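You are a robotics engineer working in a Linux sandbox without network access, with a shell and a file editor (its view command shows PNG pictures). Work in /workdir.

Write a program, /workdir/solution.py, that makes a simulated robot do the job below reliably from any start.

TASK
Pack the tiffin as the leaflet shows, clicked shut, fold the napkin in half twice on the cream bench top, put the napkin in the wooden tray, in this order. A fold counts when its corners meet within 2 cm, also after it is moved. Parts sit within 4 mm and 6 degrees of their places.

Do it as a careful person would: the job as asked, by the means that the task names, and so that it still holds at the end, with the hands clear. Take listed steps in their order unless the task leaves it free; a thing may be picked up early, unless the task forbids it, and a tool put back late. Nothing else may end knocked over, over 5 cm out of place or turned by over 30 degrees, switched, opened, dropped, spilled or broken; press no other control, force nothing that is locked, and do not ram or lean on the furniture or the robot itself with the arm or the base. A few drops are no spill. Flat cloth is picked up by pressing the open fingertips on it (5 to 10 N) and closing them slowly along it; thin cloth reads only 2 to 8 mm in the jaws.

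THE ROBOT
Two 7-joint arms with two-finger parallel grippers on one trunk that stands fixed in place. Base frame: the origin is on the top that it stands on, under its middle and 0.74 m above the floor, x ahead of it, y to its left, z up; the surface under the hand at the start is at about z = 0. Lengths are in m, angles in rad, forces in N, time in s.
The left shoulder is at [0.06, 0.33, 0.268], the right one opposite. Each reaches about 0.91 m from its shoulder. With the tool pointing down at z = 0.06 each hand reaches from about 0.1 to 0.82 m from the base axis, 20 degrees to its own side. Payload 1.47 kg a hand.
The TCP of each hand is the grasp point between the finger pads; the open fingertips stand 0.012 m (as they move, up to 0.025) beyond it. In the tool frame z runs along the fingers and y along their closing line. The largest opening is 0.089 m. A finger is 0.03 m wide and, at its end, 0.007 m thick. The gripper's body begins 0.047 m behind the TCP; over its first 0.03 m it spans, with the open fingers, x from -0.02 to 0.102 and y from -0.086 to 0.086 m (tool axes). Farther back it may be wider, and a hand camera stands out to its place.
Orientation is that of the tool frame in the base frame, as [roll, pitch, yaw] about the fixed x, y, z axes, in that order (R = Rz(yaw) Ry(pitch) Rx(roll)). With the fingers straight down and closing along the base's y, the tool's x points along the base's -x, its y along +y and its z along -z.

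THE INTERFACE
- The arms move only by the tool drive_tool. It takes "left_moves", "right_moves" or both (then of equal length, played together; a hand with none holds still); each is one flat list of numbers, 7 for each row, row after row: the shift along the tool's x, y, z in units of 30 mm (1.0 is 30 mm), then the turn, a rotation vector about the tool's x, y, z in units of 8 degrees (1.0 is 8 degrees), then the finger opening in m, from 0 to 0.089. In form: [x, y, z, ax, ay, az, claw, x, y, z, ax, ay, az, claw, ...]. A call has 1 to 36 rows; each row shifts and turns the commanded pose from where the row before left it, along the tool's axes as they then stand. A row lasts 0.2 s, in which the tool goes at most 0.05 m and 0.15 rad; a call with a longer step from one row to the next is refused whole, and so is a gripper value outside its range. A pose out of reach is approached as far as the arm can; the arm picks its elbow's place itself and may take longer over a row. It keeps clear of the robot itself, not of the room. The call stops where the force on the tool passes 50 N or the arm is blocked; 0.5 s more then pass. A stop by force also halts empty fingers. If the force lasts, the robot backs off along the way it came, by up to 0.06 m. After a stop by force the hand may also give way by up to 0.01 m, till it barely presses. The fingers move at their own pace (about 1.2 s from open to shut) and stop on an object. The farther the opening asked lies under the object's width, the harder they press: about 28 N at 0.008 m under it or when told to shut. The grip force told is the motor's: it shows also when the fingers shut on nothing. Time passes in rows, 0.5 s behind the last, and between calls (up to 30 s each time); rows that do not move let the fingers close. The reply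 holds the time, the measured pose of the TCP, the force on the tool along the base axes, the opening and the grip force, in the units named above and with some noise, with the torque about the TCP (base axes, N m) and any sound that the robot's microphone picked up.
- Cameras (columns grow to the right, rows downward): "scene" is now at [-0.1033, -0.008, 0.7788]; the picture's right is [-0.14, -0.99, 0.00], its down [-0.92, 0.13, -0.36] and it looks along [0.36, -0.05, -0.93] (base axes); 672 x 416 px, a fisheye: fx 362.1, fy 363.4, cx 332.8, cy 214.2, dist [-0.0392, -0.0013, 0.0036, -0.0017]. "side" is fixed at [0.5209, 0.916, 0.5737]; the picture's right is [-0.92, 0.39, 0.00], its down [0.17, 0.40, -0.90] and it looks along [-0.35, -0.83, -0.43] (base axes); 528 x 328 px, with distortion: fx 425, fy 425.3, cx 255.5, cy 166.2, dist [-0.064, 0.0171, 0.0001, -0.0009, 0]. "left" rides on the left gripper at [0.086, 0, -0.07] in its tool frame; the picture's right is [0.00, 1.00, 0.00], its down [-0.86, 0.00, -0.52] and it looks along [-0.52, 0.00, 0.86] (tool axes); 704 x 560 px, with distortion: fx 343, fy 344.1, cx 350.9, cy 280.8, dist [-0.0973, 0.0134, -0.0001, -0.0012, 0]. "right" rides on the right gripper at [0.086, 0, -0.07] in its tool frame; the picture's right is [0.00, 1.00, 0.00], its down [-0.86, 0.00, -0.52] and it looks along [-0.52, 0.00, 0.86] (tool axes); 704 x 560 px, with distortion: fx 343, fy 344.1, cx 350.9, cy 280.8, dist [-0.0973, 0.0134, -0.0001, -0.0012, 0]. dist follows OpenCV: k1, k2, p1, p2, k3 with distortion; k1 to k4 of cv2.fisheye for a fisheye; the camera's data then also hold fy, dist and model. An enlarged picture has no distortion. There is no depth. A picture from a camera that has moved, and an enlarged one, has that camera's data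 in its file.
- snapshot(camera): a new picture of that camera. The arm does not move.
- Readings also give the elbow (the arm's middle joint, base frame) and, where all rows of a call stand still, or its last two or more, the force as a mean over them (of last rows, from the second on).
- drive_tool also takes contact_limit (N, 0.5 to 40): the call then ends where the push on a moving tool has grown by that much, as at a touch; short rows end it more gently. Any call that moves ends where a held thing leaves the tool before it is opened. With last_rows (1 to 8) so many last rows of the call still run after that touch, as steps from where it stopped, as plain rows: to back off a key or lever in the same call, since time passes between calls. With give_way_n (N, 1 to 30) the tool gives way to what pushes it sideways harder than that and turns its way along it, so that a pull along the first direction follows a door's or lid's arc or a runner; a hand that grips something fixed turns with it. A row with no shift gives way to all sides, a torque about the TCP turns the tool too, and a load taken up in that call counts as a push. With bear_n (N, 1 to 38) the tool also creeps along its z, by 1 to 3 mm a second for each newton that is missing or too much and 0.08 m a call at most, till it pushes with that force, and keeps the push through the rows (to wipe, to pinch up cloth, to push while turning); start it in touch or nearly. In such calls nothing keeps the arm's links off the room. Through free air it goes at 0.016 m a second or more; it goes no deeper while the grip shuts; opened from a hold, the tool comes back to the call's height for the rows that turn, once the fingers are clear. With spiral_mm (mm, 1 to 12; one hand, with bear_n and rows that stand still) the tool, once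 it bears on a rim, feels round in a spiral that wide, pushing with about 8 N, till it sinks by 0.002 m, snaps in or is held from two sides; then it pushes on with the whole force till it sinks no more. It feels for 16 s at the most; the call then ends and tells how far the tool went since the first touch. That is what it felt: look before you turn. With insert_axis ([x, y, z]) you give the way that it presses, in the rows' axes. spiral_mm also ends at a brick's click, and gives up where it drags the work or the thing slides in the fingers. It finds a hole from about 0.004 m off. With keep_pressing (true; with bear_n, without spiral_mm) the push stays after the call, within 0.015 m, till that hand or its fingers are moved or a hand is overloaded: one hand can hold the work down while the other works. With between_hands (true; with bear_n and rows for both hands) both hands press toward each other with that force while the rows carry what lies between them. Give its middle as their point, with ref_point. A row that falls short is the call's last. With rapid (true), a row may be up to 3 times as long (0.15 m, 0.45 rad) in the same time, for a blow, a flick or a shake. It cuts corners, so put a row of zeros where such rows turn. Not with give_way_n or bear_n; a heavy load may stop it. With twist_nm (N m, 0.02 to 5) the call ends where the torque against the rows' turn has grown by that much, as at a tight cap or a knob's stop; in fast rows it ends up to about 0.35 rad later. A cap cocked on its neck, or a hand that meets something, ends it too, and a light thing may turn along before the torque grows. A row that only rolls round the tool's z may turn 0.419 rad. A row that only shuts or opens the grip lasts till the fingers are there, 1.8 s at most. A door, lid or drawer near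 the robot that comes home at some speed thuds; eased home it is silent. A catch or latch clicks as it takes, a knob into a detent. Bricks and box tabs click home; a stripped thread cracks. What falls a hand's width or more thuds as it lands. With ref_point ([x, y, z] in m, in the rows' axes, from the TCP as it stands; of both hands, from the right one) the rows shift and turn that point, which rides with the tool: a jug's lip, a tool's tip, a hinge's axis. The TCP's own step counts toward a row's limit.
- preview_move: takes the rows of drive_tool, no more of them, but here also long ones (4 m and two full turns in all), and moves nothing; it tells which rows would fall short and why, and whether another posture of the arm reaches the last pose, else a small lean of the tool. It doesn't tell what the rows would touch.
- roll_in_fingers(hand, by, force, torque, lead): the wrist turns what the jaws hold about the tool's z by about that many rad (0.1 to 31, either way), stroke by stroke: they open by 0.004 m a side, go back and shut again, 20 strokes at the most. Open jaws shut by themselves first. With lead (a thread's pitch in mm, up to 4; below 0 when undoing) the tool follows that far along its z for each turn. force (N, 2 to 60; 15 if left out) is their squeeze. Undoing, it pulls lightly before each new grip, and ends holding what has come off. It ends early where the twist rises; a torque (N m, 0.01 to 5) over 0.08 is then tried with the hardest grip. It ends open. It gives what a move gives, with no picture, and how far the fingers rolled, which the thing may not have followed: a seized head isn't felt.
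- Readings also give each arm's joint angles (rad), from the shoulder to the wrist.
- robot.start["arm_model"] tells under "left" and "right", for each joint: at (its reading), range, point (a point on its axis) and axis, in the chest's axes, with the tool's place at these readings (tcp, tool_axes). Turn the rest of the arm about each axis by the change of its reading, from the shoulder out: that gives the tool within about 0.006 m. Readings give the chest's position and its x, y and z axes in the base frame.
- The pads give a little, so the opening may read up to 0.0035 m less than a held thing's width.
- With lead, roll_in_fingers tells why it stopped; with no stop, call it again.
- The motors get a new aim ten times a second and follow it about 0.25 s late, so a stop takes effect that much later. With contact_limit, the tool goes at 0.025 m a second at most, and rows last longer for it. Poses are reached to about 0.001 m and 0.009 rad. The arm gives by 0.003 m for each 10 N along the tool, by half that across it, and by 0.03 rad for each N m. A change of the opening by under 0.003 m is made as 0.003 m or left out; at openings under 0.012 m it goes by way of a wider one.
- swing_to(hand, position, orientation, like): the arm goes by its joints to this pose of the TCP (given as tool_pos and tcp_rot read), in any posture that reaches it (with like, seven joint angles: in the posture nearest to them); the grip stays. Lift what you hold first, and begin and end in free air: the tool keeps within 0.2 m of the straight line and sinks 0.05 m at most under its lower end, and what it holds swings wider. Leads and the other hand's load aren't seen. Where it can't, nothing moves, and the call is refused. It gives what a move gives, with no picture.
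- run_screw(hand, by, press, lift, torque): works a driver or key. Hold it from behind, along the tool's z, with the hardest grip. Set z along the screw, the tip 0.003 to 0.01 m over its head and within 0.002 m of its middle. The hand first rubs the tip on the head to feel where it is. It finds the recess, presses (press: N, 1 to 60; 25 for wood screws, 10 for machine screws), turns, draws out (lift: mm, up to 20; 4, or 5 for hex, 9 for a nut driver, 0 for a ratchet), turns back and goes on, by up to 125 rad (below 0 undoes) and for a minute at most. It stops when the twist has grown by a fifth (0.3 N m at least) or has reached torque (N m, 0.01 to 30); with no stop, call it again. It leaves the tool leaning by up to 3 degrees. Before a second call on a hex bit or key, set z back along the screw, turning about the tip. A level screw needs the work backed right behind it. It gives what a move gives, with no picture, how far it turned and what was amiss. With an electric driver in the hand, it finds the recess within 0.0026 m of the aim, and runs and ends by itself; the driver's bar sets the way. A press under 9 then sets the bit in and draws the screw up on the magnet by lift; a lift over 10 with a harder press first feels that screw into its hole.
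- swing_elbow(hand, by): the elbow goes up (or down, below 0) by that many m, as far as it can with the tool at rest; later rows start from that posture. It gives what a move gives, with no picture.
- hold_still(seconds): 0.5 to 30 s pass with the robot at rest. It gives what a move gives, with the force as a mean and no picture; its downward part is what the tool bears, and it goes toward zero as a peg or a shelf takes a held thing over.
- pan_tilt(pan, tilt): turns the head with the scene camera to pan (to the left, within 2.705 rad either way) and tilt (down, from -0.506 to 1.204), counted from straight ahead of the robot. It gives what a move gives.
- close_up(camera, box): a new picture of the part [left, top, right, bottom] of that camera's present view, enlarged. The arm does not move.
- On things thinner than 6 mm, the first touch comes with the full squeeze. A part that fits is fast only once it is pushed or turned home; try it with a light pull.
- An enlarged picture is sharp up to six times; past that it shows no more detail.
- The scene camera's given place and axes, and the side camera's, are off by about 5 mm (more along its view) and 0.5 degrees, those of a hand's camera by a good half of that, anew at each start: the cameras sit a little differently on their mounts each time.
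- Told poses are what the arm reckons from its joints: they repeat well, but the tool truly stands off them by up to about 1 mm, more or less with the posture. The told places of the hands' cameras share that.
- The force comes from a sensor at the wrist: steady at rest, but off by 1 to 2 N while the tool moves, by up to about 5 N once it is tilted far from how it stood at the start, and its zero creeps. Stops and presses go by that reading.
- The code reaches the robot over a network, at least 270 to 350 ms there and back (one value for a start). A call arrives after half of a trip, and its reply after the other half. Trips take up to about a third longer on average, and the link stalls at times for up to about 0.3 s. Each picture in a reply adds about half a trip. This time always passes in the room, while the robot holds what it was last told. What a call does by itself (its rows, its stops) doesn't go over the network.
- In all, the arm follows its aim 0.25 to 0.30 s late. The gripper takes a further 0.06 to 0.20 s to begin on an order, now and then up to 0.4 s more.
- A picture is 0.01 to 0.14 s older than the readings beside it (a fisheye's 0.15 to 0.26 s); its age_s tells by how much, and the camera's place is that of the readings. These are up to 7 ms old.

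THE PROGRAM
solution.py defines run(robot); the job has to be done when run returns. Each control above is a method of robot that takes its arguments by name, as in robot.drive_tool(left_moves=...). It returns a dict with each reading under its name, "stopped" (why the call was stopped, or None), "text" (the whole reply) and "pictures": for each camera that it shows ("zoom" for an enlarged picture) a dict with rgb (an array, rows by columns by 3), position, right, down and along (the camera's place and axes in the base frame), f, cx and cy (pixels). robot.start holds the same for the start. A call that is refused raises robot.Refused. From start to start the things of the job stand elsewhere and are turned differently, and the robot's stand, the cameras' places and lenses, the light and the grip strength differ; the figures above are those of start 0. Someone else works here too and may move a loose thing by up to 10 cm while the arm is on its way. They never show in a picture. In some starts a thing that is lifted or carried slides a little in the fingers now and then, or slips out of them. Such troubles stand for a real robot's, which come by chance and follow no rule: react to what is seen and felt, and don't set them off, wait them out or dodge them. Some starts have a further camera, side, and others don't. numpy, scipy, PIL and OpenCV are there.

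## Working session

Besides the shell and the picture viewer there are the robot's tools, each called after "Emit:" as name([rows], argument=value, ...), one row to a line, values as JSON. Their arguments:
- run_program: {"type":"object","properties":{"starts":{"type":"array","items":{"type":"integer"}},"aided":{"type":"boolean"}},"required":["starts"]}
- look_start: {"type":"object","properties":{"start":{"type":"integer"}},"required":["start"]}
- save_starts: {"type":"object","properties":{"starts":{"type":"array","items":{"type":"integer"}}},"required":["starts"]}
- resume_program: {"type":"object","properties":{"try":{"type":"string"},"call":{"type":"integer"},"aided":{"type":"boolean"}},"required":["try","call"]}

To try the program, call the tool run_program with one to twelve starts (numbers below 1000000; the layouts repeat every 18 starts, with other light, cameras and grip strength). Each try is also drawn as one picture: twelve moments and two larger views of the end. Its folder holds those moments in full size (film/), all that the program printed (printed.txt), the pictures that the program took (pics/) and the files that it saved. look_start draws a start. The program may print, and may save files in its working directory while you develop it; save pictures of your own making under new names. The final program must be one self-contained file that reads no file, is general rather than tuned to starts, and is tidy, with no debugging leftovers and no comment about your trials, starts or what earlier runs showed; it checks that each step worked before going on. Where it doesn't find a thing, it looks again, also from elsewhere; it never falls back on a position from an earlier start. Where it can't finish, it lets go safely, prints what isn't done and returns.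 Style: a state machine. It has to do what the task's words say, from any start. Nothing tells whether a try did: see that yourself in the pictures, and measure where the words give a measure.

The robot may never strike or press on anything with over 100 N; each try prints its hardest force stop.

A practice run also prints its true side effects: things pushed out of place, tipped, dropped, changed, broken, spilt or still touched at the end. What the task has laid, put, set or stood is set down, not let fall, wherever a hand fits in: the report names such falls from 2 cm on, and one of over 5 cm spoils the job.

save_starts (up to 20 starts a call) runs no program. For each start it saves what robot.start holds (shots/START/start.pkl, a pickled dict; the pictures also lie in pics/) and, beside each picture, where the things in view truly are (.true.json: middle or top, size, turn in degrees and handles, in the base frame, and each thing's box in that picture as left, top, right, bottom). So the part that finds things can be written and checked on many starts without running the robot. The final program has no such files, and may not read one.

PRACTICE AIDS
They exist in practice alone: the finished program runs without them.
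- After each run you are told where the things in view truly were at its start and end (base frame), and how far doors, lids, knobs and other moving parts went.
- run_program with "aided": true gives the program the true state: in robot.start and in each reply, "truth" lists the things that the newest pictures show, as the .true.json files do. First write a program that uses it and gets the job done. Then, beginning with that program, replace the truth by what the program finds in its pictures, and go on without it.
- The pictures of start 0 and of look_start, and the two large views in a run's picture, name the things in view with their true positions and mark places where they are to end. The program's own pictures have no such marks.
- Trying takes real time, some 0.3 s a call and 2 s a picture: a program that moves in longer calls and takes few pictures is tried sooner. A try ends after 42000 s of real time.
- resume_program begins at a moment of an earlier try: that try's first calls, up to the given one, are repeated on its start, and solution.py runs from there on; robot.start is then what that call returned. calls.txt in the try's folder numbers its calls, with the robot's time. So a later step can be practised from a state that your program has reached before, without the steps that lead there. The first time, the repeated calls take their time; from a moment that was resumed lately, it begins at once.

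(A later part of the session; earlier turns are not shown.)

```bash
cd /workdir && ls && wc -l src/*.py dev/*.py && cat dev/build.sh && cat src/10_base.py
```

```text
__pycache__
dev
pics
runs
shots
solution.py
src
start0
v
   132 src/10_base.py
   280 src/20_see.py
   404 src/30_move.py
    51 src/35_eyes.py
   122 src/45_gingham.py
   267 src/60_napkin.py
    32 dev/base0.py
   133 dev/base1.py
    12 dev/big.py
     6 dev/e_carry.py
    60 dev/e_d.py
    12 dev/e_dbg.py
    16 dev/e_fold.py
    22 dev/e_gap.py
    43 dev/e_h.py
    18 dev/e_keep.py
    33 dev/e_mid.py
    16 dev/e_prev.py
    14 dev/e_prev2.py
    60 dev/e_rel.py
    29 dev/e_survey.py
    22 dev/e_tuck.py
    64 dev/fit0.py
    16 dev/kin.py
  1256 dev/lib.py
    31 dev/m1.py
    19 dev/m2.py
    19 dev/m3.py
    56 dev/m4.py
    16 dev/mont.py
    27 dev/room.py
    17 dev/sv.py
    19 dev/t1.py
     9 dev/t10.py
     9 dev/t11.py
    11 dev/t12.py
    12 dev/t13.py
     5 dev/t14.py
    25 dev/t15.py
    25 dev/t16.py
    29 dev/t2.py
    11 dev/t3.py
    14 dev/t4.py
    19 dev/t5.py
    14 dev/t6.py
    13 dev/t7.py
    22 dev/t8.py
    11 dev/t9.py
    24 dev/tools.py
    53 dev/x_common.py
    19 dev/x_resume.py
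  3649 total
#!/bin/bash
cd /workdir; cat src/*.py > dev/lib.py; cat dev/lib.py "$@" > solution.py; python3 -m py_compile solution.py
"""Packs the tiffin, folds the napkin twice and puts it in the tray.

Every thing is found in the robot's own pictures by fitting a model of its
outline. Arm moves are planned against a model of the robot and of what was
seen. The job is a state machine; each state checks its result before the
next one starts. Lengths are in m, angles in rad, poses are 4 x 4 matrices.
"""
from dataclasses import dataclass
from itertools import islice, product

import cv2
import numpy as np
from scipy.spatial.transform import Rotation

DEG = np.pi / 180
X, Y, Z = np.eye(3)


class Setback(Exception):
    """A step did not work out and may be tried again."""


class Slipped(Setback):
    """The held thing is no longer in the fingers."""


# ---------------------------------------------------------------- geometry
# These functions take single values or whole arrays of them.

def norm(vectors):
    return np.sqrt(np.einsum('...i,...i', vectors, vectors))


def unit(vectors):
    return vectors / (norm(vectors)[..., None] + 1e-12)


def vector(x, y, z=0.0):
    return np.stack(np.broadcast_arrays(x, y, z), -1).astype(float)


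def towards(yaw):
    return vector(np.cos(yaw), np.sin(yaw))


def heading(direction):
    return np.arctan2(direction[..., 1], direction[..., 0])


def wrap(angle):
    return (angle + np.pi) % (2 * np.pi) - np.pi


def shift(offset):
    offset = np.asarray(offset, float)
    frame = np.tile(np.eye(4), offset.shape[:-1] + (1, 1))
    frame[..., :offset.shape[-1], 3] = offset
    return frame


def turn(axis, angle):
    cross = np.zeros(np.shape(axis)[:-1] + (4, 4))
    cross[..., [2, 0, 1], [1, 2, 0]], cross[..., [1, 2, 0], [2, 0, 1]] = axis, -axis
    angle = np.asarray(angle)[..., None, None]
    return np.eye(4) + np.sin(angle) * cross + (1 - np.cos(angle)) * (cross @ cross)


def spin(rotation_vector):
    return turn(unit(rotation_vector), norm(rotation_vector))


def spin_of(frame):
    return Rotation.from_matrix(frame[..., :3, :3].reshape(-1, 3, 3)).as_rotvec().reshape(frame.shape[:-2] + (3,))


def pose(position, axes):
    frame = shift(position)
    frame[:3, :3] = axes
    return frame


def upright(position, yaw):
    return shift(position) @ turn(Z, yaw)


def place_of(frame):
    return frame[..., :3, 3].copy()


def yaw_of(frame):
    return heading(frame[..., :3, 0])


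def turn_of(frame):
    return shift(-place_of(frame)) @ frame


def inverse(frame):
    return turn_of(frame).swapaxes(-1, -2) @ shift(-place_of(frame))


def apply(frame, points):
    points = np.asarray(points, float) @ frame[..., :3, :3].swapaxes(-1, -2)
    return points + (place_of(frame)[..., None, :] if points.ndim == frame.ndim else place_of(frame))


def raised(frame, height):
    return shift(vector(0, 0, height)) @ frame


def apart(first, second):
    return norm(place_of(first) - place_of(second))


def blend(first, last, share):
    step = inverse(first) @ last
    return first @ shift(share * place_of(step)) @ spin(share * spin_of(step))


def pointing(yaw, pitch=0.0):
    """Fingers down, camera on the yaw side; with pitch the fingers lean to that side."""
    return turn(Z, yaw) @ turn(X, np.pi) @ turn(Y, pitch)


def finger_length(width):
    """How far the fingertips stand beyond the TCP at this opening."""
    return 0.0255 - 2.6 * (width - 0.018) ** 2


def by_tips(frame, width):
    """The tool pose that has the middle of its fingertips in this frame."""
    return frame @ shift(vector(0, 0, -finger_length(width)))
```

```bash
cd /workdir && cat src/30_move.py
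```

```text
# ------------------------------------------------------------------ moving

OPEN = 0.089
CAMERA = np.array([0.086, 0.0, -0.07])
CAMERA_PITCH = 31 * DEG
REST = {'left': shift((0.33, 0.48, 0.38)) @ pointing(30 * DEG, 15 * DEG),
        'right': shift((0.32, -0.31, 0.39)) @ pointing(0, 15 * DEG)}

# Bodies are filled with balls: rows of x, y, z and radius.
NOBODY = np.array([[0, 0, 9.0, 0]])
MAST = np.array([[0, 0, 0.03, 0.055], [0, 0, 0.08, 0.04], [0.055, 0, 0.085, 0.03]]
                + [[-0.22 * (z - 0.08), 0, z, 0.025] for z in np.arange(0.12, 0.7, 0.04)])
PALM = np.array([[0, y, -0.071, 0.024] for y in (-0.03, 0, 0.03)]
                + [[0, y, -0.1, 0.03] for y in (-0.023, 0.023)]
                + [[0, y, -0.132, 0.036] for y in (-0.015, 0.015)]
                + [[0.088, 0, -0.073, 0.021], [0.058, 0, -0.1, 0.013], [-0.045, 0, -0.1, 0.018],
                   [-0.045, 0, -0.125, 0.018], [0, 0, -0.17, 0.043], [0, 0, -0.21, 0.046], [0, 0, -0.255, 0.05]])
KNUCKLES = np.array([[0, y, -0.06, 0.016] for y in (-0.072, 0.072)])


def hand_balls(width):
    tip, half = finger_length(width), width / 2
    finger = [[x, half + 0.0035, tip - 0.0035, 0.0035] for x in (-0.006, 0.006)]
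    finger += [[x, half + 0.005, tip - back, 0.005] for x in (-0.01, 0, 0.01) for back in (0.014, 0.024)]
    finger += [[x, half + 0.007, tip - 0.038, 0.008] for x in (-0.008, 0.008)]
    finger += [[0, half + 0.012, tip - 0.058, 0.015], [0, 0.8 * half + 0.03, tip - 0.07, 0.014],
               [0, 0.6 * half + 0.046, tip - 0.082, 0.014]]
    return np.vstack([finger, np.array(finger) * [1, -1, 1, 1], PALM])


def balls_at(centres, radii):
    return np.concatenate([centres, np.broadcast_to(radii, centres.shape[:-1])[..., None]], -1)


def moved_balls(frame, balls):
    return balls_at(apply(frame, balls[:, :3]), balls[:, 3])


def joined(*bodies):
    return np.concatenate(bodies, -2)


def ball_gap(first, second):
    a, b = first[..., :3], second[..., :3]
    squares = norm(a)[..., None] ** 2 + norm(b)[..., None, :] ** 2 - 2 * a @ b.swapaxes(-1, -2)
    return (np.sqrt(abs(squares)) - first[..., 3:] - second[..., None, :, 3]).min((-1, -2))


def in_pieces(ways, step, angle):
    """Ways, which are lists of poses, cut alike into short, straight pieces."""
    ways = [np.broadcast_arrays(*way) for way in ways]
    fine = [[way[0]] for way in ways]
    for goals in list(zip(*ways))[1:]:
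        starts = [way[-1] for way in fine]
        count = max(max(apart(a, b).max() / step, norm(spin_of(inverse(a) @ b)).max() / angle)
                    for a, b in zip(starts, goals))
        for way, start, goal in zip(fine, starts, goals):
            way += [blend(start, goal, share) for share in np.linspace(0, 1, int(count) + 2)[1:]]
    return fine


def choices(*values):
    """Every combination of the values, as one flat array for each of them."""
    return [some.ravel() for some in np.meshgrid(*values, indexing='ij')]


def best_of(gaps, merits, complaint):
    """The number of the choice with the most merit among those that have clearance."""
    if not (gaps > 0).any():
        raise Setback(complaint)
    return np.where(gaps > 0, merits, -np.inf).argmax()


def outside(aside, above):
    """The distance from a body's side and top taken together, below 0 inside it."""
    return np.hypot(np.maximum(aside, 0), np.maximum(above, 0)) + np.minimum(np.maximum(aside, above), 0)


def local(frame, points):
    return np.moveaxis(apply(inverse(frame), points), -1, 0)


def as_moves(rows):
    """Each arm's rows of (pose, opening) in the robot's own form."""
    moves = {}
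    for arm, some in rows.items():
        goals = np.array([arm.aim] + [goal for goal, _ in some])
        steps = inverse(goals[:-1]) @ goals[1:]
        moves[arm.name + '_moves'] = np.c_[place_of(steps) / 0.03, spin_of(steps) / (8 * DEG),
                                           [opening for _, opening in some]]
    return moves


class Room:
    """What the arms must keep clear of: the bench, upright tubes, the tray, the leaflet and the walls."""

    def __init__(self):
        self.tubes = {'stands': [(0, 0, -1, 0.056, 0.012), (0.06, 0.33, -1, 0.065, 0.012),
                                 (0.06, -0.33, -1, 0.065, 0.012)]}
        self.leaflet = self.tray = self.board = None
        self.front, self.right = 0.64, -0.43

    def gaps(self, points, ignore=()):
        gaps = [self.front - points[..., 0], points[..., 1] - self.right]
        for x, y, inner, outer, top in (tube for name in self.tubes if name not in ignore for tube in self.tubes[name]):
            away = np.hypot(points[..., 0] - x, points[..., 1] - y)
            gaps.append(outside(np.maximum(away - outer, inner - away), points[..., 2] - top))
        if self.tray is not None and 'tray' not in ignore:
            x, y, z = local(self.tray, points)
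            beyond = outside(abs(x) - TRAY_HALF, abs(y) - TRAY_HALF)
            gaps.append(outside(np.maximum(beyond, -beyond - TRAY_WALL), z - TRAY_TOP))
        if self.leaflet is not None:
            x, y, z = local(self.leaflet, points)
            before = z * np.sin(LEAFLET_LEAN) - x * np.cos(LEAFLET_LEAN)
            gaps.append(np.max([before, abs(y) - LEAFLET_HALF, z - LEAFLET_TOP], axis=0))
        return np.min(gaps, axis=0)

    def gap(self, balls, ignore=()):
        over_bench = np.where(balls[..., 3] < 0.012, 1.0, balls[..., 2] - BOARD_TOP)
        return (np.minimum(self.gaps(balls[..., :3], ignore), over_bench) - balls[..., 3]).min(-1)

    def free_top(self, points, ignore=()):
        """How far points on the bench lie from everything that stands on it."""
        gaps = [self.gaps(points * [1, 1, 0], ignore)]
        for name, frame, half in (('tray', self.tray, (TRAY_HALF, TRAY_HALF)), ('board', self.board, BOARD_HALF)):
            if frame is not None and name not in ignore:
                x, y, _ = local(frame, points)
                gaps.append(outside(abs(x) - half[0], abs(y) - half[1]))
        return np.min(gaps, axis=0)


class Arm:
    """One arm: its kinematics, its newest readings and the pose that it was last told."""

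    def __init__(self, name, start):
        model, chest = start['arm_model'][name], np.array(start['chest position'])
        self.name = name
        self.at, self.limits = np.array(model['at']), np.array(model['range']) + [0.1, -0.1]
        self.pivots, self.axes = np.array(model['point']) + chest, unit(np.array(model['axis']))
        self.tool = pose(model['tcp'] + chest, Rotation.from_matrix(np.array(model['tool_axes']).T).as_matrix())
        self.shoulder, self.sense = self.pivots[0], np.sign(self.axes[0, 2])
        self.read(start)
        self.aim, self.opening = self.pose, min(self.width, OPEN)
        self.load = np.zeros((0, 4))

    def read(self, reply):
        value = {key[len(self.name) + 1:]: reply[key] for key in reply if key.startswith(self.name + '_')}
        self.pose = pose(value['tool_pos'], Rotation.from_euler('xyz', value['tcp_rot']).as_matrix())
        self.joints, self.force = np.array(value['joint angles']), np.array(value['force'])
        self.width = value['grip_width']

    def chain(self, joints):
        """The tool pose, and a point and the direction of each joint's axis."""
        turns = turn(self.axes, joints - self.at)
        turns[..., :3, 3] = self.pivots - np.einsum('...ij,...j', turns[..., :3, :3], self.pivots)
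        for i in range(1, 7):
            turns[..., i, :, :] = turns[..., i - 1, :, :] @ turns[..., i, :, :]
        pivots, axes = (np.einsum('...ij,...j', turns[..., :3, :3], some) for some in (self.pivots, self.axes))
        return turns[..., 6, :, :] @ self.tool, pivots + place_of(turns), axes

    def solve(self, goals, seeds):
        """Joint angles near the seeds for a row of goals, and which of them reach their goal."""
        joints, missed, busy = seeds.copy(), np.ones(len(seeds)), np.arange(len(seeds))
        for _ in range(30):
            tool, pivots, axes = self.chain(joints[busy])
            error = np.c_[place_of(goals[busy]) - place_of(tool), 0.3 * spin_of(goals[busy] @ inverse(tool))]
            effects = np.concatenate([np.cross(axes, place_of(tool)[:, None] - pivots), 0.3 * axes], -1)
            weights = np.linalg.solve(effects.swapaxes(1, 2) @ effects + 1e-4 * np.eye(6), error[..., None])
            step = (effects @ weights)[..., 0]
            size, missed[busy] = abs(step).max(1), norm(error)
            joints[busy] = np.clip(joints[busy] + step / np.maximum(1, 2 * size[:, None]), *self.limits.T)
            busy = busy[size > 0.004]
            if not len(busy):
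                break
        return joints, missed < 0.002

    def seeds(self, goals, swing):
        """Rough joint angles for a row of goals, with the elbow swung aside so far."""
        wrists = apply(goals, -0.2 * Z) - self.shoulder
        near = norm(wrists[:, :2]) < 0.27
        seeds = np.array([0, 0, 0, 2.0, 0, 1.1, 0]) + np.outer(near, [0, -0.5, 0, 0.6, 0, 0, 0])
        seeds[:, 2] = swing * (0.6 + 0.3 * near)
        seeds[:, 0] = self.sense * heading(wrists) - seeds[:, 2]
        seeds[:, 6] = np.clip(self.sense * yaw_of(inverse(self.chain(seeds)[0]) @ goals), -2.8, 2.8)
        return seeds

    def balls(self, joints, width):
        """Balls for the column, the upper arm, the forearm, the open knuckles, and the hand with its load."""
        tool, pivots, axes = self.chain(joints)
        (shoulder, bend, elbow, wrist), axes = np.moveaxis(pivots, -2, 0)[1:5], np.moveaxis(axes, -2, 0)
        forward, inward = axes[4] * np.sign((axes[4] * (wrist - elbow)).sum(-1, keepdims=True)), self.sense * axes[1]
        column = [shoulder * [1, 1, 0] + z * Z for z in (0.03, 0.08, 0.13, 0.18, 0.23)]
        column += [shoulder + side * inward for side in (-0.04, 0, 0.05, 0.095)]
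        upper = [shoulder + share * (bend - shoulder) + side * inward
                 for share, side in ((0.2, 0.095), (0.4, 0.07), (0.5, 0), (0.7, 0), (0.9, 0))]
        upper += [elbow + side * axes[3] for side in (-0.035, 0.035)]
        fore = [wrist - back * forward for back in (0.14, 0.2, 0.26)]
        fore += [wrist - back * forward + side * axes[5] for back in (0, 0.07) for side in (-0.035, 0.035)]
        return (balls_at(np.stack(column, -2), 0.051), balls_at(np.stack(upper, -2), [0.052] * 5 + [0.06] * 2),
                balls_at(np.stack(fore, -2), 0.05), moved_balls(tool, KNUCKLES),
                moved_balls(tool, np.vstack([hand_balls(width), self.load])))

    def body(self, joints=None, width=None):
        return joined(*(self.balls(self.joints, self.width) if joints is None else self.balls(joints, width)))


class Mover:
    """Plans and makes the moves of both arms."""

    def __init__(self, robot):
        self.robot = robot
        self.arms = self.left, self.right = Arm('left', robot.start), Arm('right', robot.start)
        self.room = Room()
        self.heard, self.aloof = '', 0.02

    def call(self, control, **arguments):
        try:
            reply = getattr(self.robot, control)(**arguments)
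        except self.robot.Refused as refusal:
            raise Setback(f'{control} was refused: {refusal}') from None
        for arm in self.arms:
            if arm.name + '_tool_pos' in reply:
                arm.read(reply)
        self.heard += ' '.join(line for line in reply['text'].splitlines() if line.startswith('heard'))
        return reply

    def other(self, arm):
        return self.right if arm is self.left else self.left

    def gap(self, arm, joints, width, ignore, partner):
        """The least clearance of the arm in these postures; its hand may come closer than its links."""
        column, upper, fore, knuckles, hand = arm.balls(joints, width)
        links, wide = joined(upper, fore), joined(knuckles, hand)
        return np.min([self.room.gap(hand, ignore), self.room.gap(links) - 0.01,
                       ball_gap(wide, joined(column, upper)) - 0.02, ball_gap(wide, MAST) - 0.012,
                       ball_gap(links, MAST) - 0.015, ball_gap(fore, column) + 0.01,
                       ball_gap(joined(column, links, wide), partner) - self.aloof], axis=0)

    def trace(self, arm, way, width, ignore=(), partner=None, enough=0.015):
        """Follows a way whose poses are rows of choices. Gives each choice's clearance and joint angles."""
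        way = np.array([goals if goals.ndim == 3 else goals[None] for goals in way])
        partner = self.other(arm).body() if partner is None else partner
        partner = np.broadcast_to(partner, way.shape[:2] + partner.shape[-2:])
        best, traces = np.full(way.shape[1], -1.0), np.zeros(way.shape[:2] + (7,))
        for swing in (0, 1, -1):
            gaps, joints = np.where(best < enough, 1.0, -1.0), np.zeros_like(traces)
            for i, goals in enumerate(way):
                live = gaps > np.maximum(best, 0)
                if not live.any():
                    break
                seeds = joints[i - 1, live] if i else arm.seeds(goals[live], swing)
                joints[i, live], reached = arm.solve(goals[live], seeds)
                found = np.where(reached, self.gap(arm, joints[i, live], width, ignore, partner[i, live]), -1)
                gaps[live] = np.minimum(gaps[live], found)
            better = gaps > np.where(best > 0, best + 0.003, 0)
            best[better], traces[:, better] = gaps[better], joints[:, better]
        return best, traces

    def plan(self, arm, way, width, ignore=(), partner=None):
        """For each choice of way: its clearance, below 0 where there is none, and the posture to begin in."""
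        gaps, traces = self.trace(arm, in_pieces([way], 0.08, 0.5)[0], width, ignore, partner)
        return gaps, traces[0]

    def plan_both(self, ways, width, ignore=()):
        """The same for both arms moving side by side."""
        left_way, right_way = map(np.array, in_pieces(ways, 0.1, 0.6))
        gaps, left = self.trace(self.left, left_way, width, ignore, NOBODY)
        live, right = gaps > 0, np.zeros_like(left)
        both, right[:, live] = self.trace(self.right, right_way[:, live], width, ignore,
                                          self.left.body(left[:, live], width))
        gaps[live] = np.minimum(gaps[live], both)
        return gaps, np.stack([left[0], right[0]], 1)

    def choose(self, way, width, merits, complaint, ignore=()):
        """The arm, the best choice of way for it and the posture to begin in. The other arm goes to rest."""
        plans = [self.plan(arm, way, width, ignore, self.resting_body(self.other(arm))) for arm in self.arms]
        gaps, postures = map(np.array, zip(*plans))
        busy = np.array([[0.005 * (apart(arm.pose, REST[arm.name]) > 0.01)] for arm in self.arms])
        which, best = divmod(best_of(gaps, merits + np.minimum(gaps, 0.015) + busy, complaint), gaps.shape[1])
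        self.rest(self.arms[1 - which])
        return self.arms[which], best, postures[which, best]

    def rows(self, rows, **options):
        """Plays rows of (pose, opening) for one arm or both. Tells whether a touch ended them."""
        moves = as_moves(rows)
        stopped = None
        for first in range(0, len(next(iter(moves.values()))), 36):
            part = {key: some[first:first + 36].ravel().tolist() for key, some in moves.items()}
            stopped = self.call('drive_tool', **part, **options)['stopped']
            for arm, some in rows.items():
                arm.aim, arm.opening = some[:first + 36][-1]
            if stopped:
                break
        missed = any(apart(arm.pose, arm.aim) > 0.01 for arm in rows)
        if stopped or missed or 'bear_n' in options:
            for arm in rows:
                arm.aim = shift(-0.0003 * arm.force) @ arm.pose
        return self.judge(stopped, missed and 'bear_n' not in options, touch='contact_limit' in options)

    @staticmethod
    def judge(stopped, missed, touch=False):
        if stopped and 'left the tool' in stopped:
            raise Slipped('it slipped out of the fingers')
        if stopped and touch and 'force on the tool changed' in stopped:
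            return True
        if stopped or missed:
            raise Setback(f'a move fell short ({stopped or "out of reach"})')
        return False

    def drive(self, ways, step=0.035, **options):
        """Moves one arm or both in straight lines through their goals, side by side."""
        fine = in_pieces([[arm.aim, *way] for arm, way in ways.items()], step, 0.12)
        return self.rows({arm: [(goal, arm.opening) for goal in way[1:]] for arm, way in zip(ways, fine)}, **options)

    def go(self, arm, *goals, **options):
        return self.drive({arm: goals}, **options)

    def lift(self, arm, height, **options):
        return self.go(arm, raised(arm.aim, height), **options)

    def feel(self, arm, goal, force=4, step=0.002):
        """Creeps to the goal. Tells whether the hand touched something on the way."""
        return self.go(arm, goal, step=step, contact_limit=force)

    def grip(self, arm, opening):
        if opening != arm.opening:
            self.rows({arm: [(arm.aim, opening)] * 2})

    def swing(self, arm, goal, joints):
        """Moves by the joints. Tells whether the robot agreed to it."""
        angles = Rotation.from_matrix(goal[:3, :3]).as_euler('xyz')
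        try:
            reply = self.call('swing_to', hand=arm.name, position=goal[:3, 3].tolist(),
                              orientation=angles.tolist(), like=joints.tolist())
        except Setback:
            return False
        missed = apart(arm.pose, goal) > 0.01
        arm.aim = arm.pose if missed or reply['stopped'] else goal
        self.judge(reply['stopped'], missed)
        return True

    def swing_stops(self, arm, first, last, margin, ignore):
        """The postures that split a swing into pieces that keep near their lines; None if it isn't clear."""
        count = int(abs(last - first).max() / 0.07) + 3
        way = np.linspace(first, last, count)
        margins = np.minimum(0.002 * np.minimum(np.arange(count), np.arange(count)[::-1]) - 0.004, margin)
        if (self.gap(arm, way, arm.opening, ignore, self.other(arm).body()) < margins)[1:-1].any():
            return None
        tools = place_of(arm.chain(way)[0])
        bulge = norm(np.cross(tools - tools[0], unit(tools[-1] - tools[0]))).max()
        sag = min(tools[0, 2], tools[-1, 2]) - tools[:, 2].min()
        return list(np.linspace(first, last, int(max(bulge / 0.12, sag / 0.03)) + 2)[1:])

    def routes(self, arm, goal, joints, ignore):
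        """Clear ways to the goal, the plainest first: how far to rise, the postures to swing to, how far to sink."""
        heights, partner = np.array([0, 0.05, 0.1, 0.16, 0.24]), self.other(arm).body()
        ends = []
        for frame, posture in ((arm.pose, arm.joints), (goal, joints)):
            postures, reached = arm.solve(raised(frame, heights), np.tile(posture, (5, 1)))
            clear = (reached & (self.gap(arm, postures, arm.opening, ignore, partner) > -0.005)) | (heights == 0)
            ends.append(list(zip(heights, postures[np.logical_and.accumulate(clear)])))
        pairs = sorted(product(*ends), key=lambda pair: pair[0][0] + pair[1][0])
        detours = np.random.default_rng(0).normal(size=(40, 7)) * np.linspace(0.15, 0.7, 40)[:, None]
        for margin, asides in ((0.02, [None]), (0.01, [None]), (0.01, detours), (0.002, [None])):
            for aside, ((rise, first), (drop, last)) in product(asides, pairs[::1 if len(asides) == 1 else 4]):
                vias = [] if aside is None else [np.clip((first + last) / 2 + aside, *arm.limits.T)]
                legs = [self.swing_stops(arm, a, b, margin, ignore) for a, b in zip([first] + vias, vias + [last])]
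                if None not in legs:
                    yield rise, sum(legs, []), drop

    def travel(self, arm, goal, joints=None, ignore=()):
        """Swings to the goal through free air, by another way where one is refused."""
        if joints is None:
            (gap,), (joints,) = self.plan(arm, [goal], arm.opening, ignore)
            if gap <= 0:
                raise Setback('a pose is out of reach')
        for tried in range(6):
            route = next(islice(self.routes(arm, goal, joints, ignore), tried * tried, None), None)
            if route is None:
                break
            rise, postures, drop = route
            if rise:
                self.lift(arm, rise)
            goals = [arm.chain(posture)[0] for posture in postures[:-1]] + [raised(goal, drop)]
            if all(self.swing(arm, *stop) for stop in zip(goals, postures)):
                if drop:
                    self.go(arm, goal)
                return
        raise Setback('there is no clear way for the arm')

    def rest(self, arm):
        if apart(arm.pose, REST[arm.name]) > 0.01:
            self.travel(arm, REST[arm.name])

    def resting_body(self, arm):
        goals = REST[arm.name][None]
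        return arm.body(arm.solve(goals, arm.seeds(goals, 0))[0][0], OPEN)


def viewing(point, yaw, distance, lean):
    """The tool pose whose camera stands on the yaw side of the point and looks at it, leaning so far."""
    eye = upright(point, yaw) @ shift(vector(distance * np.sin(lean), 0, distance * np.cos(lean)))
    return eye @ pointing(0, CAMERA_PITCH - lean - 13 * DEG) @ shift(-CAMERA)
```

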